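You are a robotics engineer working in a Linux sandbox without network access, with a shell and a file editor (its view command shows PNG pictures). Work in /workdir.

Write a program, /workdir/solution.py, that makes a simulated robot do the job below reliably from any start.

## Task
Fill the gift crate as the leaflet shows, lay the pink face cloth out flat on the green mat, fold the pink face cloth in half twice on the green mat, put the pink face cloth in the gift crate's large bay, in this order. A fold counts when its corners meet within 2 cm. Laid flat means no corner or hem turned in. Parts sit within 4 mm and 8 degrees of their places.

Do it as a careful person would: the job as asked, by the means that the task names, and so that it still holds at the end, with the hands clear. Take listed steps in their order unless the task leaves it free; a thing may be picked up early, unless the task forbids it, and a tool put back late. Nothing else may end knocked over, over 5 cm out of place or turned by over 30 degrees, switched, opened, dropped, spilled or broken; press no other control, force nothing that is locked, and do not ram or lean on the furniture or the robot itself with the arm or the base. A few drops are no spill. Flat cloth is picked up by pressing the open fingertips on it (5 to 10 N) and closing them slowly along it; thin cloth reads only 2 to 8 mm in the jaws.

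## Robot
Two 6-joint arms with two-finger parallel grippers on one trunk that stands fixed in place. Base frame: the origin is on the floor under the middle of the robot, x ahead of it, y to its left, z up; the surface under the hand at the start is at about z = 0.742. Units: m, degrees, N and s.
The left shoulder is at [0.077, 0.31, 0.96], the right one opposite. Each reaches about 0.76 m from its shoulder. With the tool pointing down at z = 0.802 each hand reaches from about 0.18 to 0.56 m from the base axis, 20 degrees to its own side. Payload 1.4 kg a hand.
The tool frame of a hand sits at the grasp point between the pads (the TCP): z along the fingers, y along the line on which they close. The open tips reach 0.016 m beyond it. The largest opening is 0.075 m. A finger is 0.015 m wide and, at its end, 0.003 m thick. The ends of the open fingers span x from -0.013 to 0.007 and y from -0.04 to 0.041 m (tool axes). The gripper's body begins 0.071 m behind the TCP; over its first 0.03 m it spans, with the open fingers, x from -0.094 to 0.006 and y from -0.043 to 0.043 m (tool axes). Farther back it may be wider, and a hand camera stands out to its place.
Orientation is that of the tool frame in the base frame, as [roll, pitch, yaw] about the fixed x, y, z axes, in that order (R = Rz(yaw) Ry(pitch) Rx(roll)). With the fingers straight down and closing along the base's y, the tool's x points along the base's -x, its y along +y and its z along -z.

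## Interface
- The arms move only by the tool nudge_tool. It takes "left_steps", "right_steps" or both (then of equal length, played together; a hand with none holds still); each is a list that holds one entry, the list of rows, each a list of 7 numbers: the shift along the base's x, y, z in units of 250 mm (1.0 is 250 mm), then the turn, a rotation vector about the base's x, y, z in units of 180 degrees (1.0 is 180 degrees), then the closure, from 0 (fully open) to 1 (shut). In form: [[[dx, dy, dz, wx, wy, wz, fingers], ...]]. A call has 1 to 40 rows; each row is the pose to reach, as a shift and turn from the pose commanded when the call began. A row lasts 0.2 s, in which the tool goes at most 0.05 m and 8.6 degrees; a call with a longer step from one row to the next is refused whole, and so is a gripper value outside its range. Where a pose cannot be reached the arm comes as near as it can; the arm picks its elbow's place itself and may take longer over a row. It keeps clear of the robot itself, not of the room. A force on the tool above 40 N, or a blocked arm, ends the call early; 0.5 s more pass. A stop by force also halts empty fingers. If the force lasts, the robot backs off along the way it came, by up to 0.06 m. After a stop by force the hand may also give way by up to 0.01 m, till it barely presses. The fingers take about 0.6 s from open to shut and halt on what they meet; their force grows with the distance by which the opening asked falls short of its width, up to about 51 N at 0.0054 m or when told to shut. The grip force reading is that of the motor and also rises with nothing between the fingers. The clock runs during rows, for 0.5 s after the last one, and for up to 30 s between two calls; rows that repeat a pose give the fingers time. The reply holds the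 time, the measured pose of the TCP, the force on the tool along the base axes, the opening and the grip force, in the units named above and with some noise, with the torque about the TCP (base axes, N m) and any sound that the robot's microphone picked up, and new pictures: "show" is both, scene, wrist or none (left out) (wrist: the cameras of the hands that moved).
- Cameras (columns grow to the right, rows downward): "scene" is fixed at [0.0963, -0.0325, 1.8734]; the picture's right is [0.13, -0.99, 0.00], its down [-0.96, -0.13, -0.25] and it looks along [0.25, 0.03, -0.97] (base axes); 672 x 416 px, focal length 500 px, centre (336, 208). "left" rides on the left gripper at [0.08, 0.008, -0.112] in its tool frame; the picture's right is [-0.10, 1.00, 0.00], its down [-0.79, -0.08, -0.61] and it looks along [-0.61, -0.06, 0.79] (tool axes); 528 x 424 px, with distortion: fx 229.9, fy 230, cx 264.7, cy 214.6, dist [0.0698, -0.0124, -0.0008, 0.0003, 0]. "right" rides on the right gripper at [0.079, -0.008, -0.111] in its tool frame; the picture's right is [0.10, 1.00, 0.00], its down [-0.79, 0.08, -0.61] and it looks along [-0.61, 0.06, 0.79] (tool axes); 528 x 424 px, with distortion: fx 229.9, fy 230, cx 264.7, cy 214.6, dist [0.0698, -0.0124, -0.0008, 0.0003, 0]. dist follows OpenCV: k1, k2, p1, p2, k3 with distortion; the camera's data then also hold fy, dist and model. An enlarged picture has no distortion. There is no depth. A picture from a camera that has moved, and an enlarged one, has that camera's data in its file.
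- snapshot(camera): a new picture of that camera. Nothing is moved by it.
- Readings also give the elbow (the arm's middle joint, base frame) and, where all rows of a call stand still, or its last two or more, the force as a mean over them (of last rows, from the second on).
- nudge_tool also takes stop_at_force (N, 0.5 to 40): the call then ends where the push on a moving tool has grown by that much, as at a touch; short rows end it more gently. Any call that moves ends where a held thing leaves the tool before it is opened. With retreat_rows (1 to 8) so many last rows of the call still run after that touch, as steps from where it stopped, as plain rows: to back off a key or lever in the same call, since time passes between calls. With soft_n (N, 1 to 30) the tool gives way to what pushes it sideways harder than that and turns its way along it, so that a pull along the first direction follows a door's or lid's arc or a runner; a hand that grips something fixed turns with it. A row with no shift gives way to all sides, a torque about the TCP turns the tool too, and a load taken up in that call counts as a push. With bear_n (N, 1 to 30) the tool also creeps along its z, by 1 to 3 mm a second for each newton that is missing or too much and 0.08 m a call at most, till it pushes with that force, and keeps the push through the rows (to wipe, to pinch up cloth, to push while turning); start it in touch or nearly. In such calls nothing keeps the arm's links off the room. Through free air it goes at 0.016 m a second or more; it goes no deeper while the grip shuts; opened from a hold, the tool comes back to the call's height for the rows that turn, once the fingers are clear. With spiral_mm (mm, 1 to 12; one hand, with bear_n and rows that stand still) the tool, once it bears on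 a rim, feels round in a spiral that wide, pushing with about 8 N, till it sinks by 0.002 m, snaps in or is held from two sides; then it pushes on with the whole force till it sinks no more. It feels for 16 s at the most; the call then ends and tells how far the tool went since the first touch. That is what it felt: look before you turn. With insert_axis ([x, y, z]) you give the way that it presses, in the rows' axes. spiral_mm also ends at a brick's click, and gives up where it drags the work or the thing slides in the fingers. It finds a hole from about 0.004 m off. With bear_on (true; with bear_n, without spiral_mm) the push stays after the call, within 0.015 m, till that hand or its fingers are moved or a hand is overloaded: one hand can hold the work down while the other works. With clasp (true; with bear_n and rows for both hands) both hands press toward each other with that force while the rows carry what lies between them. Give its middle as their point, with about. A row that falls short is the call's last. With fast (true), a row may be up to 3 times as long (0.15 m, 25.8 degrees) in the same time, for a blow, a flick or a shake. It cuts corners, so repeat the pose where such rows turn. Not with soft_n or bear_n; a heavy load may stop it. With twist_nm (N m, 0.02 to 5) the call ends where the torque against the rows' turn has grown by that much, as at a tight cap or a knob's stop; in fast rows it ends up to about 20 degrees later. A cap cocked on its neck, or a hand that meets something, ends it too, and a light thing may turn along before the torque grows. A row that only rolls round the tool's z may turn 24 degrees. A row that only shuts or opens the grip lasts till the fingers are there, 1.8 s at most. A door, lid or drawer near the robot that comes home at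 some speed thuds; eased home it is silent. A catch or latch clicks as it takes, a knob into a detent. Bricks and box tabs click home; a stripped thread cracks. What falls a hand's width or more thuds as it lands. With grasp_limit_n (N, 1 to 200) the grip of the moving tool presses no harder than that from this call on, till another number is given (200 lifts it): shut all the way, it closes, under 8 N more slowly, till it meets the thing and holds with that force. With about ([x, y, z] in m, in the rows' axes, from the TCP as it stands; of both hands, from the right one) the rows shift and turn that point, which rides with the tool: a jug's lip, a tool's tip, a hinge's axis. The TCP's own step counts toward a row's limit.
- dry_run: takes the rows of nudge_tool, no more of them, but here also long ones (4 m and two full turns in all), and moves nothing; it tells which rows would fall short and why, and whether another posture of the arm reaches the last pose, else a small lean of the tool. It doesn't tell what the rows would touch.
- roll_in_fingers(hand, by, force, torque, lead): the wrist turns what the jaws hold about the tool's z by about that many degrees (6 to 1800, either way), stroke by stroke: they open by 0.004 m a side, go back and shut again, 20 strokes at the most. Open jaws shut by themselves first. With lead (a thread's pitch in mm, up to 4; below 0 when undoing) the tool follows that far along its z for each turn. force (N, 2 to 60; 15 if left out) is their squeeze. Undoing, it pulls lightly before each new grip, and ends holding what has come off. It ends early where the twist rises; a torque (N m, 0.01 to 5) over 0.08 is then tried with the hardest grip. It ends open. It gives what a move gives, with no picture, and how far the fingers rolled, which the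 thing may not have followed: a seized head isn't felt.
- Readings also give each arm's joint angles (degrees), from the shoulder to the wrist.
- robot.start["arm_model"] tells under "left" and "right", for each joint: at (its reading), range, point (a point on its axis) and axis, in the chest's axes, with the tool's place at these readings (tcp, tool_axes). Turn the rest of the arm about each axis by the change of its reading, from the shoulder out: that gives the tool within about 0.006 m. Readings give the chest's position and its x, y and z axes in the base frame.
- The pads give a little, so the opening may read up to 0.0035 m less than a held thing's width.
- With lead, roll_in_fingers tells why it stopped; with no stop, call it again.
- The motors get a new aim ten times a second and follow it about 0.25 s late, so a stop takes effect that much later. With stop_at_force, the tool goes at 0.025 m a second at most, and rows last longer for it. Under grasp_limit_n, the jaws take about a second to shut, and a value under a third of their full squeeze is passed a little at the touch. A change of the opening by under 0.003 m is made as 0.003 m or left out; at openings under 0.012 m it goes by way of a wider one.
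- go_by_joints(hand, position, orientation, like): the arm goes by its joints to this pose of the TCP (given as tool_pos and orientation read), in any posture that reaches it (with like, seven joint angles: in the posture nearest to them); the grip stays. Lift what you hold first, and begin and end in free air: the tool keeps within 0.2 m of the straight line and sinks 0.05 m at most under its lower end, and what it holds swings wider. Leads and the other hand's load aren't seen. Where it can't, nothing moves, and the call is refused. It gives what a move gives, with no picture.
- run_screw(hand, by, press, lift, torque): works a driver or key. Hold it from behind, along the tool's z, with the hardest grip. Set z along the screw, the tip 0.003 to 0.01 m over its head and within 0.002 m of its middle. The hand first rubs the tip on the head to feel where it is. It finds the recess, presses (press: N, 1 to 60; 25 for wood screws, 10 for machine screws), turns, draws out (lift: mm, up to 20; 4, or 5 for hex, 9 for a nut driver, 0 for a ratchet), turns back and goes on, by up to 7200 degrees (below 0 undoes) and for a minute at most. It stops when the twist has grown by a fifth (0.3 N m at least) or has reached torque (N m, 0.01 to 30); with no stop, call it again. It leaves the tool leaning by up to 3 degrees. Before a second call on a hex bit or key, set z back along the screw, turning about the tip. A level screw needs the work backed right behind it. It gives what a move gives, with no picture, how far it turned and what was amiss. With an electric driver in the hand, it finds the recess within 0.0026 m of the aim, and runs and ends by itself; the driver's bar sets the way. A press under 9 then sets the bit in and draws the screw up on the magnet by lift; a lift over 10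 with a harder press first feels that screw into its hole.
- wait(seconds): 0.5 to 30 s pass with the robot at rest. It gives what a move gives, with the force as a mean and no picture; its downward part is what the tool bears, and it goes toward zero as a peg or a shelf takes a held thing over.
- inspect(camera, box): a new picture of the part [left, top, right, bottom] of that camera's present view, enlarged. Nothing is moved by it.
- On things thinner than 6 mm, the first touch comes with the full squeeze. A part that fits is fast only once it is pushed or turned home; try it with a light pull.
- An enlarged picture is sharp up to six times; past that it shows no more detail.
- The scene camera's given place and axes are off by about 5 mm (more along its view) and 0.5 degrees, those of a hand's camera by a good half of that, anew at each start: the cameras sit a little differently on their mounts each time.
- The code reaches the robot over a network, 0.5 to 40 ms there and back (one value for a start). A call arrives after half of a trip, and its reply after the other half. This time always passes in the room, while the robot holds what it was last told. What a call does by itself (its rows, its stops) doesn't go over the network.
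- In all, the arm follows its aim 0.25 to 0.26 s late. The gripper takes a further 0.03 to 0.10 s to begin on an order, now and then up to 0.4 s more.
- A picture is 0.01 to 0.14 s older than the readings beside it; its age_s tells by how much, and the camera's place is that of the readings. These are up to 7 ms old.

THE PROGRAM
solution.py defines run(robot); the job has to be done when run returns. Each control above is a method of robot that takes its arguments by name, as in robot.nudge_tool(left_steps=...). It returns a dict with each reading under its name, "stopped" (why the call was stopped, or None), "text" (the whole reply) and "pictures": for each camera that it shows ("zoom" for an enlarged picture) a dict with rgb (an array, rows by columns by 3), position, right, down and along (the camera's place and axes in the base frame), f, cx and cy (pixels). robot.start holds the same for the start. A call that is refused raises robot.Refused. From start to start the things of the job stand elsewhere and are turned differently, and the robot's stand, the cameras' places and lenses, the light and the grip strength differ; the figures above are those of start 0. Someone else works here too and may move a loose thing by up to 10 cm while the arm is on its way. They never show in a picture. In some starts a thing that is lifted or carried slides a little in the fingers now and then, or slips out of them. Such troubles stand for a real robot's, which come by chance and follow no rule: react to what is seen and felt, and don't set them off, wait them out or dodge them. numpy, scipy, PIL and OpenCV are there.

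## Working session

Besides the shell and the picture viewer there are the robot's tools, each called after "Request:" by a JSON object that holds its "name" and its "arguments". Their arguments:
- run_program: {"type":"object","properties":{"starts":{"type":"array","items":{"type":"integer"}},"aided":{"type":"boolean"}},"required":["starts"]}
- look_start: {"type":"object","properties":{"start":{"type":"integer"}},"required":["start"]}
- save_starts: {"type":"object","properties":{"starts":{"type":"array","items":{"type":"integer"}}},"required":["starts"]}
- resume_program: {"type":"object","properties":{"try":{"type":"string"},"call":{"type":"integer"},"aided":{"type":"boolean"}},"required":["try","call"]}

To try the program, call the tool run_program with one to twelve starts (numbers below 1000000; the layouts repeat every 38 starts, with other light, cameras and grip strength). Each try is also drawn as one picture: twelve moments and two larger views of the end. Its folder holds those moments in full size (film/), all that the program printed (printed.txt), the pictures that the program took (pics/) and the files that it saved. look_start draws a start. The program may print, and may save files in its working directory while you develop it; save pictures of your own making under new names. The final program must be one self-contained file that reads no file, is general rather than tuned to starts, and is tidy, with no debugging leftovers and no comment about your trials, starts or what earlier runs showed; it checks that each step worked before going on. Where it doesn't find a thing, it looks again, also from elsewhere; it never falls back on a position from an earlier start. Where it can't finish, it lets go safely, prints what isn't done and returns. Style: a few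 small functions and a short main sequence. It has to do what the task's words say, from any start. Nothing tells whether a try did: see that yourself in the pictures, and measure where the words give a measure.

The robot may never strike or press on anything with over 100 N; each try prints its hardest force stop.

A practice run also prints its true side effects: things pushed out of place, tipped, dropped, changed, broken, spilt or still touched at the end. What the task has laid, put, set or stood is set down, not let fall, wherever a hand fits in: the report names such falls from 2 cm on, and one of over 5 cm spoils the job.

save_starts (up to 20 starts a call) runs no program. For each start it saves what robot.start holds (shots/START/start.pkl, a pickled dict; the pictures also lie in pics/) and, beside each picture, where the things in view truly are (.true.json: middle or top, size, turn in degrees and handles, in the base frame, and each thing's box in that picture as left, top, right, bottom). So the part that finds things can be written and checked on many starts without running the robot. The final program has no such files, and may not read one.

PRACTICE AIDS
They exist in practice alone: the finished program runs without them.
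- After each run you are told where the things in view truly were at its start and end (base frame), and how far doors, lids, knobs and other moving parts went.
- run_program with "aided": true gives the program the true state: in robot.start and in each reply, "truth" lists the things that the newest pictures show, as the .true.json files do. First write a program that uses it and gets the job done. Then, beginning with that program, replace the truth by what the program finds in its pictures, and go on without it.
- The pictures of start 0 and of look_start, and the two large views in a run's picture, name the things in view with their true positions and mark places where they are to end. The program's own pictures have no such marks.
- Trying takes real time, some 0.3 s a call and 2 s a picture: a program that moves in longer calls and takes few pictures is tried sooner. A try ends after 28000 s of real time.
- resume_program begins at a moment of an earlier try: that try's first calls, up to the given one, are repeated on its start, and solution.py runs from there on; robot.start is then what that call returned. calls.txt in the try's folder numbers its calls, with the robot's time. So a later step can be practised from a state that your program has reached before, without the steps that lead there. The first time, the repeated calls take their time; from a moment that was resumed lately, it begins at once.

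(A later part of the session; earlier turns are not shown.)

```bash
cd /workdir && cat src/a_geometry.py src/b_view.py src/c_arm.py
```

```text
"""Fill the gift crate, then spread the face cloth, fold it twice and lay it in the crate's large bay."""
import itertools
from dataclasses import dataclass, field, replace

import cv2
import numpy as np
from scipy import ndimage
from scipy.optimize import least_squares
from scipy.spatial.transform import Rotation

TABLE_Z, MAT_Z = 0.740, 0.742
MAT_SIZE = np.array([0.38, 0.41])
UP = np.array([0.0, 0.0, 1.0])
TIP = 0.016  # from the grasp point to the fingertips
OPEN = 0.075


class Trouble(Exception):
    """A step cannot be finished."""


# ---------------------------------------------------------------- geometry

def rot(vector):
    return cv2.Rodrigues(np.asarray(vector, float))[0]


def rotvec(matrix):
    return Rotation.from_matrix(matrix).as_rotvec()


def spin(degrees):
    return rot(np.radians(degrees) * UP)


def unit(v):
    return v / (np.linalg.norm(v, axis=-1, keepdims=True) + 1e-12)


def length(v):
    return np.linalg.norm(v, axis=-1)


def wrap(degrees, period=360.0):
    return (degrees + period / 2) % period - period / 2


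def bearing(v):
    return np.degrees(np.arctan2(v[1], v[0]))


def heading(degrees):
    return np.array([np.cos(np.radians(degrees)), np.sin(np.radians(degrees))])


def level(axes):
    return spin(bearing(axes[:, 0]))


def at(xy, z):
    """Points of the plane at height z."""
    xy = np.asarray(xy, float)[..., :2]
    return np.concatenate([xy, np.broadcast_to(z, xy.shape[:-1])[..., None]], -1)


def fingers_down(yaw, lean=0.0):
    """Tool axes with the jaws level, the camera behind as seen along yaw, and the fingers leaning ahead."""
    return spin(yaw) @ rot([0, -np.radians(lean), 0]) @ np.diag([-1.0, 1.0, -1.0])


def rectangle(size, centre=(0, 0), yaw=0.0):
    """Corners, counterclockwise."""
    return np.array([[-1, -1], [1, -1], [1, 1], [-1, 1]]) * np.asarray(size) / 2 @ spin(yaw)[:2, :2].T + centre


def polyline(corners, count, closed=True):
    """Points along the sides of a polygon, each with its direction: an array (n, 2, 3)."""
    ends = np.roll(corners, -1, 0) if closed else corners[1:]
    steps = (np.arange(count)[:, None] + 1) / (count + 1)
    return np.concatenate([np.stack([a + steps * (b - a), np.tile(unit(b - a), (count, 1))], 1)
                           for a, b in zip(corners, ends)])


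def ring(centre, radius, count, first=0.0, last=360.0):
    """Points of a level circle, counterclockwise, each with its direction."""
    a = np.radians(first + (last - first) * (np.arange(count) + 0.5) / count)
    out = np.stack([np.cos(a), np.sin(a), 0 * a], 1)
    return np.stack([centre + radius * out, np.cross(UP, out)], 1)


def placed(edges, position, axes):
    moved = edges @ axes.T
    moved[:, 0] += position
    return moved


# ---------------------------------------------------------------- pictures

@dataclass
class View:
    """A picture without distortion, its camera's pose, the colour of the table, and a mask of what is hidden."""
    rgb: np.ndarray
    position: np.ndarray
    axes: np.ndarray
    f: float
    centre: np.ndarray
    white: np.ndarray = None
    hidden: np.ndarray = None

    def project(self, points):
        local = (np.asarray(points) - self.position) @ self.axes
        return self.centre + self.f * local[..., :2] / np.maximum(local[..., 2:], 1e-3)

    def rays(self, pixels):
        return at((np.asarray(pixels) - self.centre) / self.f, 1.0) @ self.axes.T

    def on_plane(self, pixels, z):
        rays = self.rays(pixels)
        return self.position + rays * (z - self.position[2]) / np.minimum(rays[..., 2:], -1e-3)

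    def sample(self, image, pixels):
        """The image's values at these pixels, of any shape."""
        flat = np.clip(pixels.reshape(-1, 2), -9, 9999).astype(np.float32)
        rows = np.resize(flat, (-(-len(flat) // 512), 512, 2))
        values = cv2.remap(image, rows, None, cv2.INTER_LINEAR, borderMode=cv2.BORDER_REPLICATE)
        return values.reshape(-1, *image.shape[2:])[:len(flat)].reshape(*pixels.shape[:-1], *image.shape[2:])

    def shows(self, pixels):
        inside = ((pixels > 1) & (pixels < np.array(self.rgb.shape[1::-1]) - 2)).all(-1)
        return inside & (self.sample(self.hidden, pixels) == 0)

    def tint(self, rgb):
        """Log red/green, log blue/green and log brightness, all relative to the table."""
        return log_colour(rgb) - self.white

    def shifted(self, twist, pivot):
        turn = rot(twist[3:])
        return replace(self, position=pivot + twist[:3] + turn @ (self.position - pivot), axes=turn @ self.axes)

    def covered(self, pieces, margin):
        """A mask of what these convex bodies cover, grown by margin pixels."""
        mask = np.zeros(self.rgb.shape[:2], np.uint8)
        for piece in pieces:
            if ((piece - self.position) @ self.axes[:, 2]).max() > 0:
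                cv2.fillConvexPoly(mask, cv2.convexHull(np.int32(self.project(piece).clip(-9000, 9000).round())), 1)
        return cv2.dilate(mask, disc(margin))

    def without(self, pieces):
        return replace(self, hidden=self.hidden | self.covered(pieces, self.f / 100))


def disc(radius):
    return cv2.getStructuringElement(cv2.MORPH_ELLIPSE, (2 * int(radius) + 1,) * 2)


def log_colour(rgb):
    r, g, b = np.moveaxis(np.log(np.maximum(rgb, 0) + 4), -1, 0)
    return np.stack([r - g, b - g, g], -1)


def table_white(rgb, last):
    """The colour of the table: the bright, nearly grey part of a picture. Without one, the last known tint."""
    colour = log_colour(rgb[::4, ::4]).reshape(-1, 3)
    reach = 0.2 if last is None else 0.09
    tint = np.array([0.05, -0.11]) if last is None else last[:2]
    grey = colour[(length(colour[:, :2] - tint) < reach) & (colour[:, 2] > np.percentile(colour[:, 2], 60))
                  & (colour[:, 2] > 4.4) & (colour[:, 2] < 5.5)]
    if len(grey) > 0.04 * len(colour):
        return np.median(grey, 0)
    return np.r_[tint, 5.0 if last is None else last[2]]


def ramp(value, zero, one):
    return np.clip((value - zero) / (one - zero), 0, 1)


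def has_hue(c, low, high):
    """How surely a tint is coloured, with a hue in this range: 0 is yellowish green, 90 is red, -135 is blue."""
    hue = np.degrees(np.arctan2(c[..., 0], -c[..., 1]))
    return ramp(length(c[..., :2]), 0.1, 0.18) * ramp(hue, low - 3, low + 3) * ramp(hue, high + 3, high - 3)


def is_green(c):
    return ramp(c[..., 0], -0.1, -0.2) * ramp(c[..., 1], 0.12, 0.04)


def is_pink(c):
    return has_hue(c, 76, 125)


def is_yellow(c):
    return has_hue(c, -2, 21)


def is_wood(c):
    return has_hue(c, 20, 40)


def is_brown(c):
    return has_hue(c, 35, 68) * ramp(c[..., 2], -0.25, -0.45)


def is_blue(c):
    return has_hue(c, -170, -112)


def is_black(c):
    return ramp(length(c[..., :2]), 0.3, 0.2) * ramp(c[..., 2], -0.7, -1.0)


def is_table(c):
    return ramp(length(c[..., :2]), 0.16, 0.1) * ramp(c[..., 2], -0.9, -0.6)


def is_ground(c):
    return np.maximum(is_table(c), is_green(c))


@dataclass
class Fit:
    """Parameters that lay an outline on a picture's edges."""
    x: np.ndarray
    information: np.ndarray
    seen: np.ndarray
    met: np.ndarray

    @property
    def share(self):
        return self.met.sum() / max(self.seen.sum(), 1)


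def edge_profiles(view, pixels, normals, reach, judge):
    """How much each place along each normal looks like the wanted edge: (n, 2 * reach + 1)."""
    steps = np.arange(-reach - 4, reach + 5)
    line = pixels[:, None] + steps[:, None] * normals[:, None]
    side = normals[:, None, ::-1] * [1, -1]
    rgb = np.mean([view.sample(view.rgb, line + k * side) for k in (-2, -1, 0, 1, 2)], 0)
    rgb = ndimage.gaussian_filter1d(rgb, 0.7, axis=1)
    inside, outside = rgb[:, :-8], rgb[:, 8:]
    slope = length(rgb[:, 5:-3] - rgb[:, 3:-5]) / length(inside + outside + 20)
    visible = view.shows(line)
    visible = visible[:, :-8] & visible[:, 8:]
    return slope * judge(view.tint(inside), view.tint(outside)) * visible, visible[:, reach]


def fit_outline(view, outline, doubt, judge, contrast=0.03):
    """Lay outline(x) on the picture's edges, for x of about zero with the covariance doubt.

    outline(x) gives pairs of pixels, a point and its neighbour along the edge, with the inside to the left.
    judge(inside, outside) weighs an edge by the colours on its sides.
    """
    root = np.linalg.cholesky(doubt)
    size = len(doubt)

    def linearise(z):
        pairs = outline(root @ z)
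        normals = outward_normals(pairs)
        slopes = [((outline(root @ (z + 0.01 * e))[:, 0] - pairs[:, 0]) * normals).sum(1) * 100 for e in np.eye(size)]
        return pairs[:, 0], normals, np.array(slopes).T

    z = np.zeros(size)
    pixels, normals, slopes = linearise(z)
    usable = view.shows(pixels)
    if not usable.any():
        return Fit(z, np.zeros((size, size)), usable, usable)
    reach = int(np.clip(3 * np.percentile(length(slopes[usable]), 80), 6, 90))
    strength = np.tanh(edge_profiles(view, pixels, normals, reach, judge)[0] / (2 * contrast))
    z = search_profiles(strength, slopes)
    for reach in (6, 4, 3):
        pixels, normals, slopes = linearise(z)
        strength, seen = edge_profiles(view, pixels, normals, reach, judge)
        peak = strength[:, 1:-1].argmax(1) + 1
        before, best, after = (strength[np.arange(len(peak)), peak + k] for k in (-1, 0, 1))
        offset = peak - reach + np.clip((after - before) / (4 * best - 2 * (after + before) + 1e-9), -1, 1)
        trust = ramp(best, 0.4 * contrast, contrast) * (best >= np.maximum(before, after))
        step = np.zeros(size)
        for _ in range(6):
            miss = offset - slopes @ step
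            weight = trust / (1 + (miss / (reach / 4)) ** 2) ** 2
            information = slopes.T @ (weight[:, None] * slopes) / 2
            step = np.linalg.solve(information + np.eye(size), slopes.T @ (weight * offset) / 2 - z)
        z = z + step
    inverse = np.linalg.inv(root)
    return Fit(root @ z, inverse.T @ information @ inverse, seen, seen & (trust > 0.5) & (abs(miss) < 1.5))


def search_profiles(strength, slopes):
    """The parameters (in standard deviations) under which most points lie on edges, by a narrowing random search."""
    random = np.random.default_rng(0)
    count, size = slopes.shape
    reach = strength.shape[1] // 2
    live = strength.max(1) > 0.2
    if live.sum() < 3:
        return np.zeros(size)
    strength, slopes = strength[live], slopes[live]
    tries = random.normal(size=(3000, size)) * 1.3
    for blur in np.geomspace(max(reach / 6, 1.5), 0.8, 8):
        wide = ndimage.gaussian_filter1d(ndimage.maximum_filter1d(strength, 2 * int(blur) + 1), blur / 2)
        wide[:, [0, -1]] = 0
        index = np.clip(np.rint(tries @ slopes.T).astype(int) + reach, 0, 2 * reach)
        score = wide[np.arange(len(wide)), index].sum(1) - 0.004 * len(wide) * (tries ** 2).sum(1)
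        best = tries[np.argsort(-score)[:100]]
        jitter = np.linalg.inv(np.eye(size) * 4 + slopes.T @ slopes / len(slopes) * size / blur ** 2)
        tries = np.concatenate([best, np.repeat(best, 14, 0) + random.multivariate_normal(np.zeros(size), jitter, 1400)])
    return best[0]


def pixel_pairs(view, edges):
    return view.project(np.stack([edges[:, 0], edges[:, 0] + 0.001 * edges[:, 1]], 1))



def outward_normals(pairs):
    return unit(pairs[:, 1] - pairs[:, 0])[:, ::-1] * [-1, 1]

# ---------------------------------------------------------------- arms

JOINTS = [0, 1, 3, 4, 5, 6]  # the third reading belongs to no joint
UPPER_ARM, FOREARM, WRIST, HAND, HAND_OFFSET, ELBOW_STRAIGHT = 0.2638, 0.2522, 0.0743, 0.165, 0.0441, 13.6
CAMERA = np.array([0.08, 0.0, -0.112])
FINGER_EDGE = np.array([[0.0056, 0.0080, -0.012], [0.0056, 0.0055, 0.002], [0.0056, 0.0030, 0.016],
                        [0.0056, 0.0006, 0.016], [-0.0018, -0.0002, 0.016], [-0.022, 0.0007, 0.0]])
FINGER_BASE = np.array([[0.0056, 0.024, -0.05], [0.0056, 0.027, -0.065], [0.0056, 0.0, -0.065], [-0.08, 0.0, -0.05]])
PALM = np.array(list(itertools.product((-0.094, 0.006), (-0.048, 0.048), (-0.06, -0.15))))


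def both_fingers(points, gap):
    one = points + [0, gap / 2, 0]
    return one, one * [1, -1, 1]


def hand_points(position, turn, opening=OPEN):
    """Points on a hand at this pose, and how far the hand reaches round each."""
    corners = np.r_[FINGER_EDGE[[4, 2, 0]], FINGER_BASE[[1, 3]], FINGER_EDGE[5:]]
    finger = np.r_[corners, polyline(corners, 3)[:, 0]]
    points = np.r_[np.linspace(CAMERA, [0.115, 0, -0.16], 3), np.linspace([-0.044, 0, -0.11], [-0.044, 0, -0.24], 3),
                   np.concatenate(both_fingers(finger, opening)), [[0.042, 0, -0.07]],
                   PALM[::2], polyline(PALM[[0, 4, 6, 2]], 4)[:, 0]]
    return position + points @ turn.T, np.r_[[0.022] * 3, [0.04] * 3, np.zeros(len(points) - 6)]


class Arm:
    """Kinematics and the latest readings of one arm."""

    def __init__(self, name, start):
        model, chest = start["arm_model"][name], np.array(start["chest position"])
        self.name, self.side = name, 1 if name == "left" else -1
        self.zero, self.limits = np.array(model["at"]), np.array(model["range"])
        self.points, self.axes = np.array(model["point"]) + chest, np.array(model["axis"], float)
        self.home = np.array(model["tcp"]) + chest, np.array(model["tool_axes"]).T
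        self.base = at(self.points[0], self.points[1, 2])
        self.opening = OPEN
        self.finger_fits = [(np.zeros(3), np.eye(3) / 0.003 ** 2)]
        self.read(start)
        camera = start["pictures"][name]
        self.mount = (self.turn.T @ (camera["position"] - self.position),
                      self.turn.T @ np.stack([camera["right"], camera["down"], camera["along"]], 1))

    def read(self, reply):
        self.position = np.array(reply[self.name + "_tool_pos"])
        self.turn = Rotation.from_euler("xyz", reply[self.name + "_orientation"], degrees=True).as_matrix()
        self.joints = np.array(reply[self.name + "_joint angles"])
        self.gap = reply[self.name + "_finger_gap"]
        self.force = np.array(reply.get(self.name + "_mean force", reply[self.name + "_ft_force"]))

    @property
    def finger_offset(self):
        """Where the fingers are seen by the hand's camera, against where they should be (tool axes)."""
        return np.linalg.solve(sum(w for _, w in self.finger_fits), sum(w @ x for x, w in self.finger_fits))

    def forward(self, joints):
        """The tool's position and axes, and a point and the axis of each joint."""
        turn, shift, lines = np.eye(3), np.zeros(3), []
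        for i in JOINTS:
            lines.append((turn @ self.points[i] + shift, turn @ self.axes[i]))
            step = rot(self.axes[i] * np.radians(joints[i] - self.zero[i]))
            turn, shift = turn @ step, shift + turn @ (self.points[i] - step @ self.points[i])
        return turn @ self.home[0] + shift, turn @ self.home[1], lines

    def inverse(self, position, turn):
        """Joint angles for a pose; beyond reach the elbow's angle falls below straight."""
        along = turn[:, 2]
        wrist = position - HAND * along - HAND_OFFSET * turn[:, 0] - self.base
        out = unit(at(wrist, 0.0))
        pitch = np.arctan2(along @ out, along[2]) % (2 * np.pi)
        r, h = wrist @ out - 0.02 - WRIST * np.sin(pitch), wrist[2] - WRIST * np.cos(pitch)
        cosine = np.clip((r * r + h * h - UPPER_ARM ** 2 - FOREARM ** 2) / (2 * UPPER_ARM * FOREARM), -1, None)
        bend = np.arccos(min(cosine, 1))
        shoulder = np.degrees(np.arctan2(r, h) - np.arctan2(FOREARM * np.sin(bend), UPPER_ARM + FOREARM * np.cos(bend)))
        elbow = np.degrees(bend) + ELBOW_STRAIGHT - 60 * max(cosine - 1, 0)
        yaw_axis = np.cos(pitch) * out - np.sin(pitch) * UP
        roll = np.degrees(np.arctan2(np.cross(yaw_axis, turn[:, 0]) @ along, yaw_axis @ turn[:, 0]))
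        swing = np.degrees(np.arcsin(np.clip(along @ np.cross(UP, out), -1, 1)))
        return np.array([-self.side * bearing(out), shoulder, 0, elbow, np.degrees(pitch) - shoulder - elbow,
                         90 + self.side * swing, -self.side * roll])

    def slack(self, position, turn):
        """Degrees left to the nearest joint limit or to a stretched elbow; below zero the pose is out of reach."""
        joints = self.inverse(position, turn)
        room = np.minimum(joints - self.limits[:, 0], self.limits[:, 1] - joints)[JOINTS]
        return min(room.min(), (joints[3] - ELBOW_STRAIGHT - 6) / 2)

    def within_reach(self, position, turn):
        """This pose, or where it is too far, the same place of the fingertips with the tool leaning outward."""
        tips, axis = position + TIP * turn[:, 2], np.cross(unit(at(position - self.base, 0.0)), UP)
        for tilt in np.radians(np.arange(0, 40, 0.5)):
            leaning = rot(tilt * axis) @ turn
            joints = self.inverse(tips - TIP * leaning[:, 2], leaning)
            if joints[3] > ELBOW_STRAIGHT + 7 and joints[4] < self.limits[4, 1] - 1.5:
                return tips - TIP * leaning[:, 2], leaning
        return position, turn

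    def outward(self, xy):
        return bearing(np.asarray(xy)[:2] - self.base[:2])

    def distance(self, xy):
        return length(np.asarray(xy)[:2] - self.base[:2])


def twist_columns(lines, pivot):
    return np.array([np.r_[np.cross(axis, pivot - point), axis] for point, axis in lines]).T


@dataclass
class Stance:
    """How the unknown errors move one camera in one posture. Twists are a shift of the pivot and a turn."""
    camera: str
    joints: np.ndarray
    shared: np.ndarray
    own: np.ndarray
    play: np.ndarray

    @staticmethod
    def of(camera, pivot, arm=None, joints=np.zeros(7)):
        slide = np.eye(6)[:, :2] * 0.012
        shared = np.c_[slide, twist_columns([([0.4, 0, MAT_Z], UP)], pivot) * 0.02]
        if arm is None:
            return Stance(camera, joints, shared, np.diag([0.006] * 3 + [0.009] * 3), np.diag([1e-4] * 6))
        _, turn, lines = arm.forward(joints)
        jacobian = twist_columns(lines, pivot)
        mount = np.kron(np.diag([0.007, 0.03]), turn)
        return Stance(camera, joints, shared, np.c_[mount, jacobian * 0.025, np.eye(6)[:, :3] * 0.003],
                      jacobian * np.radians([0.35, 0.35, 0.45, 0.6, 0.7, 0.9]))

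    def covariance(self, other):
        common = self.shared @ other.shared.T
        if self.camera != other.camera:
            return common
        apart = length(self.joints - other.joints)
        alike = 1.5 * np.exp(-0.5 * (apart / 60) ** 2) + 0.25 * np.exp(-apart / 6)
        return common + self.own @ other.own.T + alike * self.play @ other.play.T


class Calibration:
    """Learns from pictures of known things how far the cameras are from where they are read (a Gaussian process)."""

    def __init__(self):
        self.records, self.gram, self.weights = [], np.zeros((0, 0)), np.zeros(0)

    def cross(self, stance):
        blocks = [stance.covariance(old) @ root.T for old, root, _ in self.records]
        return np.concatenate(blocks, 1) if blocks else np.zeros((6, 0))

    def twist(self, stance):
        return self.cross(stance) @ self.weights

    def doubt(self, stance):
        cross = self.cross(stance)
        known = cross @ np.linalg.solve(self.gram, cross.T)
        return stance.covariance(stance) - known + 0.06 * stance.play @ stance.play.T + 1e-8 * np.eye(6)

    def learn(self, stance, correction, information):
        """Take in a fit that corrected twist(stance), made with doubt(stance) as its prior."""
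        values, vectors = np.linalg.eigh(information)
        root = (vectors * np.sqrt(np.maximum(values, 1.0))).T
        measured = root @ self.twist(stance) + root @ correction + np.linalg.solve(
            root.T, np.linalg.solve(self.doubt(stance), correction))
        cross = root @ self.cross(stance)
        own = root @ (stance.covariance(stance) + 0.03 * stance.play @ stance.play.T) @ root.T + np.eye(6)
        self.gram = np.block([[self.gram, cross.T], [cross, own]])
        self.records.append((stance, root, measured))
        self.weights = np.linalg.solve(self.gram, np.concatenate([m for _, _, m in self.records]))
```

```bash
cd /workdir && cat src/d_rig.py
```

```text
# ---------------------------------------------------------------- moving and looking

SAFE_Z = 0.835  # above everything that stands on the table within reach


@dataclass
class Goal:
    """A pose of a tool and an opening of its fingers; what is left out stays as it is."""
    position: np.ndarray = None
    turn: np.ndarray = None
    opening: float = None


def lowest(position, turn):
    """Height of the lowest point of a hand."""
    points, radii = hand_points(position, turn)
    return (points[:, 2] - radii).min()


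def off_stand(position, turn, opening=OPEN):
    """How far a hand at this read pose keeps from the plate that the arms stand on."""
    points, radii = hand_points(position, turn, opening)
    beyond = np.stack([points[:, 0] - 0.162, abs(points[:, 1]) - 0.45, points[:, 2] - 0.855], 1)
    return (length(np.maximum(beyond, 0)) + np.minimum(beyond.max(1), 0) - radii).min()


def in_steps(paths, shift_limit, turn_limit):
    """Paths of poses and openings, by hand, cut into steps that are no longer than this and keep time."""
    rows = {arm: path[:1] for arm, path in paths.items()}
    for stops in list(zip(*paths.values()))[1:]:
        legs = {arm: (rows[arm][-1], stop[0] - rows[arm][-1][0], rotvec(stop[1] @ rows[arm][-1][1].T), stop[2])
                for arm, stop in zip(paths, stops)}
        count = int(np.ceil(max(max(length(shift) / shift_limit, length(turn) / turn_limit, 1e-3)
                                for _, shift, turn, _ in legs.values())))
        for arm, ((position, axes, opening), shift, turn, wanted) in legs.items():
            rows[arm] += [(position + t * shift, rot(t * turn) @ axes, opening + t * (wanted - opening))
                          for t in np.arange(1, count + 1) / count]
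    return rows


def mat_edge(inside, outside):
    return is_green(inside) * is_table(outside)


def finger_edge(inside, _outside):
    return ramp(length(inside[..., :2] - [-0.03, 0.1]), 0.25, 0.15) * ramp(inside[..., 2], -0.4, -0.7)


class Rig:
    """The robot, moved and seen in true coordinates."""

    def __init__(self, robot):
        self.robot = robot
        self.left, self.right = self.arms = [Arm(name, robot.start) for name in ("left", "right")]
        self.frames = {name: [0, 0, *picture["rgb"].shape[1::-1]] for name, picture in robot.start["pictures"].items()}
        self.whites, self.wide = {}, {}
        self.calibration = Calibration()
        self.mat, self.mat_yaw = None, 0.0

    def other(self, arm):
        return self.right if arm is self.left else self.left

    def call(self, control, **arguments):
        reply = getattr(self.robot, control)(**arguments)
        for arm in self.arms:
            arm.read(reply)
        return reply

    def corrected(self, arm, position, turn, joints):
        twist = self.calibration.twist(Stance.of(arm.name, position, arm, joints))
        true_turn = rot(twist[3:]) @ turn
        return position + twist[:3] + true_turn @ arm.finger_offset, true_turn

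    def pose(self, arm):
        """The true position and axes of a tool."""
        return self.corrected(arm, arm.position, arm.turn, arm.joints)

    def reading(self, arm, position, turn):
        """The pose that is read when the tool truly has this one."""
        read, read_turn = position, turn
        for _ in range(2):
            true, true_turn = self.corrected(arm, read, read_turn, arm.inverse(read, read_turn))
            read, read_turn = read + position - true, turn @ true_turn.T @ read_turn
        return read, read_turn

    def slack(self, arm, position, turn):
        return arm.slack(*self.reading(arm, position, turn))

    def play(self, rows, **options):
        """Send rows of read poses and openings, by hand. Returns why the motion stopped early, or None."""
        origins = {arm: (arm.position, arm.turn) for arm in rows}
        for first in range(0, len(next(iter(rows.values()))), 40):
            steps = {}
            for arm, path in rows.items():
                (position, turn), part = origins[arm], path[first:first + 40]
                steps[arm.name + "_steps"] = [[[*((p - position) / 0.25).tolist(), *(rotvec(t @ turn.T) / np.pi).tolist(),
                                                float(np.clip(1 - o / OPEN, 0, 1))] for p, t, o in part]]
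                origins[arm], arm.opening = part[-1][:2], part[-1][2]
            stopped = self.call("nudge_tool", **steps, **options)["stopped"]
            if stopped:
                return stopped
        return None

    def through(self, paths, speed=0.2, rest=0, **options):
        """Move in straight lines through read poses and openings, all hands in step, at up to speed (m/s)."""
        rows = in_steps({arm: [(arm.position, arm.turn, arm.opening), *path] for arm, path in paths.items()},
                        0.2 * speed, min(0.13, speed))
        rows = in_steps({arm: path[:1] + [(*arm.within_reach(p, t), o) for p, t, o in path[1:]]
                         for arm, path in rows.items()}, 0.048, 0.145)
        stopped = self.play({arm: path[1:] + path[-1:] * rest for arm, path in rows.items()}, **options)
        if not stopped and any(length(arm.position - path[-1][0]) > 0.025 for arm, path in rows.items()):
            return "the hand did not get there"
        return stopped

    def move(self, goals, speed=0.2, **options):
        """Move in straight lines through each hand's list of goals."""
        paths = {}
        for arm, wanted in goals.items():
            (position, turn), opening, paths[arm] = self.pose(arm), arm.opening, []
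            for goal in wanted:
                position = position if goal.position is None else np.asarray(goal.position, float)
                turn = turn if goal.turn is None else goal.turn
                opening = opening if goal.opening is None else goal.opening
                paths[arm].append((*self.reading(arm, position, turn), opening))
        return self.through(paths, speed, **options)

    def go(self, arm, position=None, turn=None, opening=None, speed=0.2, **options):
        return self.move({arm: [Goal(position, turn, opening)]}, speed, **options)

    def shift(self, arm, by, speed=0.1, **options):
        return self.through({arm: [(arm.position + by, arm.turn, arm.opening)]}, speed, **options)

    def settle(self, goals, within=0.0015, speed=0.1):
        """Go to a pose with each hand, and again while friction leaves one short of it."""
        for _ in range(3):
            stopped = self.move({arm: [goal] for arm, goal in goals.items()}, speed)
            if stopped or all(length(self.pose(arm)[0] - goal.position) < within for arm, goal in goals.items()):
                return stopped
        return None

    def fingers(self, arm, opening, rows=2, **options):
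        steps = [(arm.position, arm.turn, arm.opening + (opening - arm.opening) * (i + 1) / rows) for i in range(rows)]
        return self.play({arm: steps + steps[-1:]}, **options)

    def off_leaflets(self, points):
        """How far these points keep from where leaflets may lean behind the mat."""
        return 0.195 + 0.35 * (points[..., 2] - TABLE_Z) - (points[..., :2] - self.mat) @ heading(self.mat_yaw)

    def in_the_clear(self, arm, position, turn, floor):
        """A read pose raised above floor, and the same drawn back from the leaflets."""
        raised = position + UP * max(floor - lowest(position, turn), 0)
        for _ in range(15):
            raised = raised + UP * 0.01 * (off_stand(raised, turn) < 0.012)
        points, radii = hand_points(raised, turn)
        back = 0 if self.mat is None else max((radii - self.off_leaflets(points)).max(), 0)
        return raised, raised - back * at(heading(arm.outward(position)), 0)

    def travel(self, arm, position, turn, opening=None, floor=SAFE_Z, speed=0.22):
        """Go by the joints, with the hand above floor and clear of the leaflets between the two ends."""
        opening = arm.opening if opening is None else opening
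        end = self.reading(arm, np.asarray(position, float), turn)
        out, back = self.in_the_clear(arm, arm.position, arm.turn, floor), self.in_the_clear(arm, *end, floor)
        first, last = arm.inverse(out[1], arm.turn), arm.inverse(back[1], end[1])
        path = [(p, arm.turn, arm.opening) for p in out]
        for t in np.linspace(0, 1, int(abs(last - first).max() / 14) + 2)[1:-1]:
            p, axes, _ = arm.forward(first + t * (last - first))
            path.append((self.in_the_clear(arm, p, axes, floor)[1], axes, opening))
        path += [(p, end[1], opening) for p in (back[1], back[0], end[0])]
        before = [arm.position] + [p for p, _, _ in path]
        path = [stop for stop, p in zip(path[:-1], before) if length(stop[0] - p) > 0.003] + path[-1:]
        return self.through({arm: path}, speed)

    def park(self, arm):
        """Take a hand out of the other's way."""
        position, turn = arm.base + [0.17, arm.side * 0.24, 0.02], fingers_down(arm.side * 55)
        if length(arm.position - position) > 0.04:
            self.travel(arm, position, turn, OPEN, floor=0.9)

    def picture(self, camera, box):
        """A picture with the camera's pose as it is read."""
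        data = self.robot.inspect(camera=camera, box=[int(round(b)) for b in box])["pictures"]["zoom"]
        view = View(data["rgb"].astype(np.float32), np.array(data["position"]),
                    np.stack([data["right"], data["down"], data["along"]], 1), data["f"],
                    np.array([data["cx"], data["cy"]]), hidden=np.zeros(data["rgb"].shape[:2], np.uint8))
        if box == self.frames[camera]:
            self.whites[camera] = table_white(view.rgb, self.whites.get(camera))
            self.wide[camera] = view.f, view.centre
        view.white = self.whites[camera]
        return view

    def look(self, camera, at_points=None):
        """A view by a camera, the whole or enlarged on some points, with its pose refined on the mat's edges."""
        arm = next((arm for arm in self.arms if arm.name == camera), None)
        if arm is not None:
            self.call("wait", seconds=0.5)
        pivot = arm.position if arm else np.array([0.1, 0.0, 1.8])
        stance = Stance.of(camera, pivot, arm, arm.joints) if arm else Stance.of(camera, pivot)
        view = self.picture(camera, self.frames[camera] if at_points is None else self.box(camera, at_points))
        if arm is not None:
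            view = self.without_hand(arm, view)
        if self.mat is not None:
            edges, twist = polyline(at(self.mat_corners(), MAT_Z), 70), self.calibration.twist(stance)
            fit = fit_outline(view.shifted(twist, pivot), lambda x: pixel_pairs(view.shifted(twist + x, pivot), edges),
                              self.calibration.doubt(stance), mat_edge)
            if fit.met.sum() >= 15 and fit.share > 0.25:
                self.calibration.learn(stance, fit.x, fit.information)
        return view.shifted(self.calibration.twist(stance), pivot)

    def box(self, camera, points):
        """The part of a camera's picture in which these points lie."""
        arm = next((arm for arm in self.arms if arm.name == camera), None)
        if arm is None:
            position, axes = self.scene_pose
        else:
            position, turn = self.pose(arm)
            position = position + turn @ (arm.mount[0] - arm.finger_offset)
            axes = turn @ arm.mount[1]
        pixels = View(None, position, axes, *self.wide[camera]).project(points)
        size = np.array(self.frames[camera][2:])
        half = np.minimum((np.ptp(pixels, axis=0) / 2 + 6).clip(size / 12), size / 2)
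        middle = np.clip((pixels.max(0) + pixels.min(0)) / 2, half, size - half)
        return [*(middle - half), *(middle + half)]

    def without_hand(self, arm, view):
        """Mask the hand in its own camera's picture, and measure where the open fingers are."""
        if len(arm.finger_fits) < 5 and arm.gap > OPEN - 0.001:
            one, two = both_fingers(FINGER_EDGE, OPEN)
            edges = np.r_[polyline(one, 7, False), polyline(two[::-1], 7, False)]
            fit = fit_outline(view, lambda x: pixel_pairs(view, placed(edges, arm.position + arm.turn @ x, arm.turn)),
                              np.eye(3) * 0.003 ** 2, finger_edge)
            if fit.met.sum() > 0.6 * len(edges):
                arm.finger_fits.append((fit.x, fit.information))
        pieces = (*both_fingers(np.r_[FINGER_EDGE, FINGER_BASE], arm.gap), PALM)
        return view.without([arm.position + (piece + arm.finger_offset) @ arm.turn.T for piece in pieces])

    def mat_corners(self):
        return rectangle(MAT_SIZE, self.mat, self.mat_yaw)

    def on_mat(self, x, y):
        """A place given from the mat's middle along its sides."""
        return self.mat + spin(self.mat_yaw)[:2, :2] @ [x, y]


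def grid(centre, half, step):
    """Points of a level square grid: rows go along y and columns along x."""
    ticks = np.arange(-half, half + step / 2, step)
    return np.stack(np.meshgrid(ticks, ticks), -1) + centre[:2]


def from_above(view, points, z):
    """The tints that a view shows at points of a level plane, and whether it shows them."""
    pixels = view.project(at(points, z))
    return view.tint(view.sample(view.rgb, pixels)), view.shows(pixels)


def best_match(evidence, points, size, yaws, border=0.0, is_round=False):
    """Where a rectangle or a disc best covers the evidence on a grid, with none in its border: score, place, yaw."""
    step, found = points[0, 1, 0] - points[0, 0, 0], []
    around = grid(np.zeros(2), step * np.ceil((length(size) / 2 + border) / step), step)
    for yaw in yaws:
        beyond = length(around) - size[0] / 2 if is_round else (abs(around @ spin(yaw)[:2, :2]) - np.divide(size, 2)).max(-1)
        inside, outside = ramp(beyond, step / 2, -step / 2), (beyond > border / 3) & (beyond < border)
        kernel = np.float32(inside / inside.sum() - outside / max(outside.sum(), 1))
        score = cv2.GaussianBlur(cv2.filter2D(np.float32(evidence), -1, kernel), (0, 0), 0.7)
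        found.append((score.max() - 1e-5 * abs(yaw), np.unravel_index(score.argmax(), score.shape), yaw))
    score, cell, yaw = max(found)
    return score, points[cell], yaw


def find_mat(rig):
    """Find the green mat, by the fixed camera and the hands' cameras."""
    points = grid(np.array([0.45, 0.0]), 0.7, 0.005)
    for attempt in range(3):
        evidence = 0
        for camera, trust in (("scene", 1.0), ("left", 0.2), ("right", 0.2)):
            view = rig.look(camera)
            colours, seen = from_above(view, points, MAT_Z)
            evidence += trust * seen * (is_green(colours) - is_table(colours))
            if camera == "scene":
                rig.scene_pose = view.position, view.axes
        score, place, yaw = best_match(evidence, points, MAT_SIZE, np.arange(-30, 30.1, 1.5))
        if score > (0.45 if attempt == 0 else 0.2):
            rig.mat, rig.mat_yaw = place, yaw
            return
        for arm in rig.arms:
            rig.travel(arm, arm.base + [0.22, arm.side * (0.2 - 0.3 * attempt), 0.03],
                       fingers_down(arm.side * 15 * (1 - 3 * attempt)))
    raise Trouble("the green mat was not found")


def clear_of_room(rig, position, turn):
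    """Whether a hand keeps above the things on the table, and off the robot's stand and the leaflets."""
    points, radii = hand_points(position, turn)
    return (lowest(position, turn) > SAFE_Z and off_stand(position, turn) > 0.025 and points[:, 0].min() > 0.1
            and (rig.off_leaflets(points) > radii).all())


def viewpoints(rig, arm, points, distances=(0.26, 0.32, 0.38, 0.44, 0.5, 0.56)):
    """Poses from which a hand's camera shows these points past its fingers, best first, each with its yaw."""
    middle, found = points.mean(0), []
    for yaw, lean, distance in itertools.product(arm.outward(middle) + np.arange(-105, 106, 15), (-12, 0, 12, 24, 36), distances):
        turn = fingers_down(yaw, lean)
        axes = turn @ arm.mount[1]
        sight = axes @ unit(np.array([0, -0.46, 1]))
        eye = middle - distance * sight
        position = eye - turn @ arm.mount[0]
        if arm.slack(position, turn) < 7 or not clear_of_room(rig, position, turn):
            continue
        local = (points - eye) @ axes
        u, v = local[:, :2].T / local[:, 2]
        margin = np.minimum(np.minimum(1.05 - abs(u), v + 0.88), np.clip(0.8 * (abs(u) - 0.35), 0, 0.5) - 0.12 - v)
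        over_stand = points[:, 0] + (eye[0] - points[:, 0]) * (0.89 - points[:, 2]) / (eye[2] - points[:, 2]) - 0.17
        missed = np.minimum(np.minimum(margin, 3 * over_stand), 0).mean()
        effort = abs(arm.inverse(position, turn) - arm.joints).max() / 400
        found.append((30 * missed - distance - sight[2] - effort, yaw, position, turn))
    return [pose[1:] for pose in sorted(found, key=lambda pose: -pose[0])]


def tour(rig, arm, points, count, apart=40, **options):
    """Take a hand's camera to places, some degrees apart, from which it sees these points."""
    used = []
    for yaw, position, turn in viewpoints(rig, arm, points, **options):
        if len(used) < count and all(abs(wrap(yaw - old)) >= apart for old in used):
            used.append(yaw)
            rig.travel(arm, position, turn)
            yield
```

```bash
cd /workdir && cat src/e_things.py src/f_bench.py
```

```text
# ---------------------------------------------------------------- the crate and its contents

CRATE_SIZE, CRATE_WALL, RIM_Z, INSERT_Z, BAY_Z = np.array([0.29, 0.2]), 0.0057, 0.772, 0.766, 0.745
BAY, INSERT_EDGE, POCKET, POCKET_SIZE = np.array([0.044, 0.0]), -0.0508, np.array([-0.095, 0.047]), (0.0584, 0.0874)
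SMALL_HOLE, LARGE_HOLE, SEAT_Z = np.array([-0.095, -0.0194]), np.array([-0.095, -0.0663]), 0.757


def block(size, low, high, centre=(0, 0)):
    return np.concatenate([at(rectangle(size, centre), z) for z in (low, high)])


def lathe(*profile):
    """A round body from pairs of radius and height."""
    return np.concatenate([ring(z * UP, r, 48)[:, 0] for r, z in profile])


def silhouette(view, pieces):
    """The outline of a body made of convex pieces, as points with directions."""
    edges, step = [], max(np.ptp(view.project(np.concatenate(pieces)), axis=0).max() / 45, 1.5)
    for piece in pieces:
        corners = piece[cv2.convexHull(np.float32(view.project(piece)), returnPoints=False, clockwise=True)[:, 0]]
        sides = np.roll(corners, -1, 0) - corners
        starts = np.r_[0, np.cumsum(length(view.project(corners + sides) - view.project(corners)))]
        side, part = np.divmod(np.interp(np.arange(step / 2, starts[-1], step), starts, np.arange(len(starts))), 1)
        side = side.astype(int)
        edges.append(np.stack([corners[side] + part[:, None] * sides[side], unit(sides[side])], 1))
    edges = np.concatenate(edges)
    pairs = pixel_pairs(view, edges)
    return edges[view.sample(view.covered(pieces, 0), pairs[:, 0] + 2 * outward_normals(pairs)) == 0]


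@dataclass(eq=False)
class Part:
    """A thing for the crate: its shape, its colours by height, the height to grip it, its place, and its foot's pose."""
    name: str
    size: tuple
    shape: list
    colours: list
    grip: float
    place: np.ndarray
    position: np.ndarray = None
    axes: np.ndarray = field(default_factory=lambda: np.eye(3))

    @property
    def is_round(self):
        return self.size[0] == self.size[1]

    @property
    def pieces(self):
        return [piece @ self.axes.T + self.position for piece in self.shape]

    def colour(self, tint):
        return np.max([colour(tint) for colour, _ in self.colours], 0)

    def edge(self, inside, outside):
        return (0.5 + 0.5 * self.colour(inside)) * (1 - 0.8 * self.colour(outside))

    def distance(self, points):
        """How far these points are from the body; below zero inside it."""
        local = (points - self.position) @ self.axes
        side = length(local[..., :2]) - self.size[0] / 2 if self.is_round else (
            abs(local[..., :2]) - np.divide(self.size[:2], 2)).max(-1)
        return np.maximum(side, local[..., 2] - self.size[2])


def leaflet_parts():
    """The parts in the leaflet's order."""
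    dish = [block((0.0555, 0.0845), 0.0, 0.013)] + [block((0.054, 0.007), 0.013, 0.0225, (0, 0.0125 * i)) for i in range(-3, 4)]
    soap = [lathe((0.021, 0), (0.024, 0.0015), (0.0254, 0.005), (0.0254, 0.019), (0.024, 0.0225), (0.021, 0.024))]
    vial = [lathe((0.011, 0), (0.0117, 0.001), (0.0117, 0.048), (0.007, 0.056)), lathe((0.0084, 0.056), (0.0084, 0.0712))]
    jar = [lathe((0.0195, 0), (0.0206, 0.002), (0.0206, 0.05), (0.0199, 0.0645), (0.0185, 0.066))]
    return [Part("soap dish", (0.056, 0.085, 0.023), dish, [(is_brown, (0.01, 0.02))], 0.0165, at(POCKET, SEAT_Z)),
            Part("round soap", (0.052, 0.052, 0.024), soap, [(is_yellow, (0.008, 0.02))], 0.014, at(POCKET, SEAT_Z + 0.023)),
            Part("bath oil vial", (0.024, 0.024, 0.072), vial, [(is_brown, (0.006, 0.025, 0.045)), (is_black, (0.064,))],
                 0.036, at(SMALL_HOLE, SEAT_Z)),
            Part("salt jar", (0.042, 0.042, 0.066), jar, [(is_blue, (0.005, 0.015, 0.025, 0.035))], 0.04,
                 at(LARGE_HOLE, SEAT_Z))]


def coloured(views, points, colours, foot=MAT_Z):
    """The share of the views in which these colours show at their heights above each point."""
    sights = [(colour, *from_above(view, points, foot + height))
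              for view in views for colour, heights in colours for height in heights]
    return (sum(seen * colour(tints) for colour, tints, seen in sights)
            / (sum(seen for _, _, seen in sights) + 0.2 * len(sights)))


def fit_body(view, edges, position, axes, spread, judge):
    """Lay a body's edges on a view. spread: its doubt along and about its own axes (m, degrees). Gives pose and fit."""
    def moved(x):
        return position + axes @ x[:3], axes @ rot(x[3:])

    local = placed(edges, -position @ axes, axes.T)
    fit = fit_outline(view, lambda x: pixel_pairs(view, placed(local, *moved(x))),
                      np.diag(np.r_[spread[:3], np.radians(spread[3:])] ** 2), judge)
    return *moved(fit.x), fit


def fit_part(view, part, spread):
    """A part as it lies on its outline in a view, and the fit."""
    for scale in (1.0, 0.4):
        position, axes, fit = fit_body(view, silhouette(view, part.pieces), part.position, part.axes,
                                       scale * np.array(spread), part.edge)
        part = replace(part, position=position, axes=axes)
    return part, fit


def is_shown(view, part, fit):
    """Whether a fitted part has both its outline and its colour in a view."""
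    pixels = view.project(part.position + np.mgrid[-3:4, -3:4, 0:8].reshape(3, -1).T * part.size / [9, 9, 7] @ part.axes.T)
    own = part.colour(view.tint(view.sample(view.rgb, pixels)))[view.shows(pixels)]
    return fit.seen.mean() > 0.3 and fit.share > 0.5 and len(own) > 40 and (own.mean() > 0.1 or fit.share > 0.75)


def spot(part, views, around, radius):
    """Find a standing part by its colours and its outline. Returns whether it was found."""
    points = grid(around, radius, 0.004)
    evidence = coloured(views, points, part.colours)
    for _ in range(3):
        score, place, yaw = best_match(evidence, points, part.size[:2], [0] if part.is_round else np.arange(-90, 90, 7.5),
                                       0.016, part.is_round)
        guess = replace(part, position=at(place, TABLE_Z + 0.001), axes=spin(yaw))
        fits = [(view, *fit_part(view, guess, (0.007, 0.007, 0.001, 0.3, 0.3, 6))) for view in views]
        shown = [(fit.met.mean(), found) for view, found, fit in fits if is_shown(view, found, fit)]
        if score > 0.12 and len(shown) >= 0.5 * max(sum(fit.seen.mean() > 0.7 for _, _, fit in fits), 1):
            part.position = np.median([found.position for _, found in shown], 0)
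            part.axes = max(shown, key=lambda pair: pair[0])[1].axes
            return True
        evidence[length(points - place) < 0.03] = 0
    return False


def crate_edge(inside, outside):
    """The crate's top faces are lighter than its walls."""
    return is_wood(inside) * np.maximum(ramp(inside[..., 2] - outside[..., 2], 0.0, 0.1), 1 - is_wood(outside))


@dataclass
class Crate:
    """The crate's pose. Heights in its own frame are those above the floor of the room."""
    position: np.ndarray
    axes: np.ndarray

    def place(self, points):
        return self.position + (points - RIM_Z * UP) @ self.axes.T

    @property
    def pieces(self):
        return [self.place(block(CRATE_SIZE, TABLE_Z, RIM_Z))]

    @property
    def edges(self):
        inner = CRATE_SIZE - 2 * CRATE_WALL
        holes = np.r_[ring(at(SMALL_HOLE, INSERT_Z), 0.013, 28), ring(at(LARGE_HOLE, INSERT_Z), 0.0221, 44)]
        edges = np.r_[polyline(at(rectangle(CRATE_SIZE), RIM_Z), 24), polyline(at(rectangle(inner)[::-1], RIM_Z), 24),
                      polyline(at(rectangle(POCKET_SIZE, POCKET)[::-1], INSERT_Z), 16), holes * [[1], [-1]],
                      polyline(at([[INSERT_EDGE, -0.085], [INSERT_EDGE, 0.085]], INSERT_Z), 30, False)]
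        return placed(edges, self.place(np.zeros(3)), self.axes)

    def fitted(self, view, spread):
        """The crate as it lies on a view's edges, and how many of them it meets."""
        position, axes, fit = fit_body(view, self.edges, self.position, self.axes, spread, crate_edge)
        return Crate(position, axes), fit


def spot_crate(views, around, radius):
    """Find the crate by its colour and its edges, or give None."""
    points = grid(around, radius, 0.006)
    evidence = coloured(views, points, [(lambda tint: is_wood(tint) - is_ground(tint), (0.025,))])
    _, place, yaw = best_match(np.clip(2 * evidence, -1, 1), points, CRATE_SIZE, np.arange(-90, 90, 2.5), 0.02)
    fits = [Crate(at(place, RIM_Z), spin(yaw + half)).fitted(view, (0.01, 0.01, 0.001, 0.3, 0.3, 2.5))
            for half in (0, 180) for view in views]
    crate, fit = max(fits, key=lambda found: found[1].met.sum())
    return crate if fit.met.sum() > 60 and fit.share > 0.5 else None


# ---------------------------------------------------------------- what is known of the table

STANDING, HELD = (0.007, 0.007, 0.0015, 0.7, 0.7, 5), (0.002, 0.002, 0.0015, 2, 2, 2)


class Bench:
    """The crate, the parts, and the free room that the latest pictures show between other things."""

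    def __init__(self, rig):
        self.rig, self.parts, self.crate = rig, leaflet_parts(), None
        self.seated, self.maps = [], []

    def others(self, part):
        return [other for other in self.parts if other is not part and other.position is not None]

    def apart_from(self, view, part):
        """A view without the other parts that may hide this one."""
        far = np.inf if part is None or part.position is None else length(part.position - view.position) + 0.03
        return view.without([piece for other in self.others(part) for piece in other.pieces
                             if length(other.position - view.position) < far and not (
                                 other in self.seated and part is not None and part.place[2] > other.place[2])])

    def note_room(self, view):
        """Keep how far each pixel is from anything that is neither table, mat, hand nor part."""
        view = self.apart_from(view, None)
        ground = np.uint8(is_ground(view.tint(cv2.GaussianBlur(view.rgb, (0, 0), 1.0))) > 0.3)
        ground = cv2.morphologyEx(ground | view.hidden, cv2.MORPH_OPEN, disc(view.f / 60))
        self.maps = self.maps[-9:] + [(replace(view, rgb=ground), cv2.distanceTransform(ground, cv2.DIST_L2, 3))]

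    def room(self, points, part):
        """How far these points are at least from everything but this part."""
        seen = np.full(points.shape[:-1], -1.0)
        for view, distances in self.maps:
            pixels, depth = view.project(points), (points - view.position) @ view.axes[:, 2]
            seen = np.where(view.shows(pixels), np.maximum(seen, view.sample(distances, pixels) * depth / view.f), seen)
        high = np.minimum(points[..., 2] - SAFE_Z + 0.01, self.rig.off_leaflets(points))
        over_crate = (abs((points - self.crate.position) @ self.crate.axes)[..., :2] < CRATE_SIZE / 2 + 0.02).all(-1)
        room = np.where(over_crate, 3 * (points[..., 2] - INSERT_Z + 0.006), np.maximum(np.where(seen < 0, 0.012, seen), high))
        return np.min([room] + [other.distance(points) for other in self.others(part)], 0)

    def survey(self, wanted, attempt=0):
        """Look round for these parts, by the fixed camera and the left hand, then also by the right hand."""
        rig, views = self.rig, []
        lane = at([rig.on_mat(x, y) for x in (-0.15, 0.05, 0.3) for y in (0.15, 0.36)] + [rig.on_mat(-0.1, 0)], MAT_Z)
        middle = at([rig.on_mat(x, y) for x in (-0.17, 0.15) for y in (0.15, -0.2, -0.42)], MAT_Z)
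        for arm, points, count in ((rig.left, lane, 4), (rig.right, middle, 3)):
            rig.park(rig.other(arm))
            views += [rig.look(arm.name) for _ in tour(rig, arm, points, count, apart=35 + 10 * attempt)]
        views.append(rig.look("scene", np.r_[lane, middle]))
        for part in wanted:
            part.position = None
        for part in wanted:
            spot(part, [self.apart_from(view, part) for view in views], rig.on_mat(0.05, 0.05), 0.48)
        self.crate = spot_crate([self.apart_from(view, None) for view in views[-4:]], rig.on_mat(0, -0.2), 0.5) or self.crate
        for view in views:
            self.note_room(view)

    def refit(self, view, part, spread=STANDING):
        """Correct a part's pose by a view. Returns whether it is there."""
        view = self.apart_from(view, part)
        found, fit = fit_part(view, part, spread)
        part.fit = fit
        if is_shown(view, found, fit):
            part.position, part.axes = found.position, found.axes
            return True
        return False

    def refit_crate(self, view, shift=0.004):
        """Correct the crate's pose by a view, and with it that of the parts in it. Returns whether it is there."""
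        guess = Crate(self.crate.position, level(self.crate.axes))
        crate, fit = guess.fitted(self.apart_from(view, None), (shift, shift, 0.002, 0.7, 0.7, 300 * shift))
        self.fit = fit
        if fit.met.sum() < 30 or fit.share < 0.5:
            return False
        self.crate = crate
        for part in self.seated:
            part.position, part.axes = crate.place(part.place), crate.axes
        return True
```

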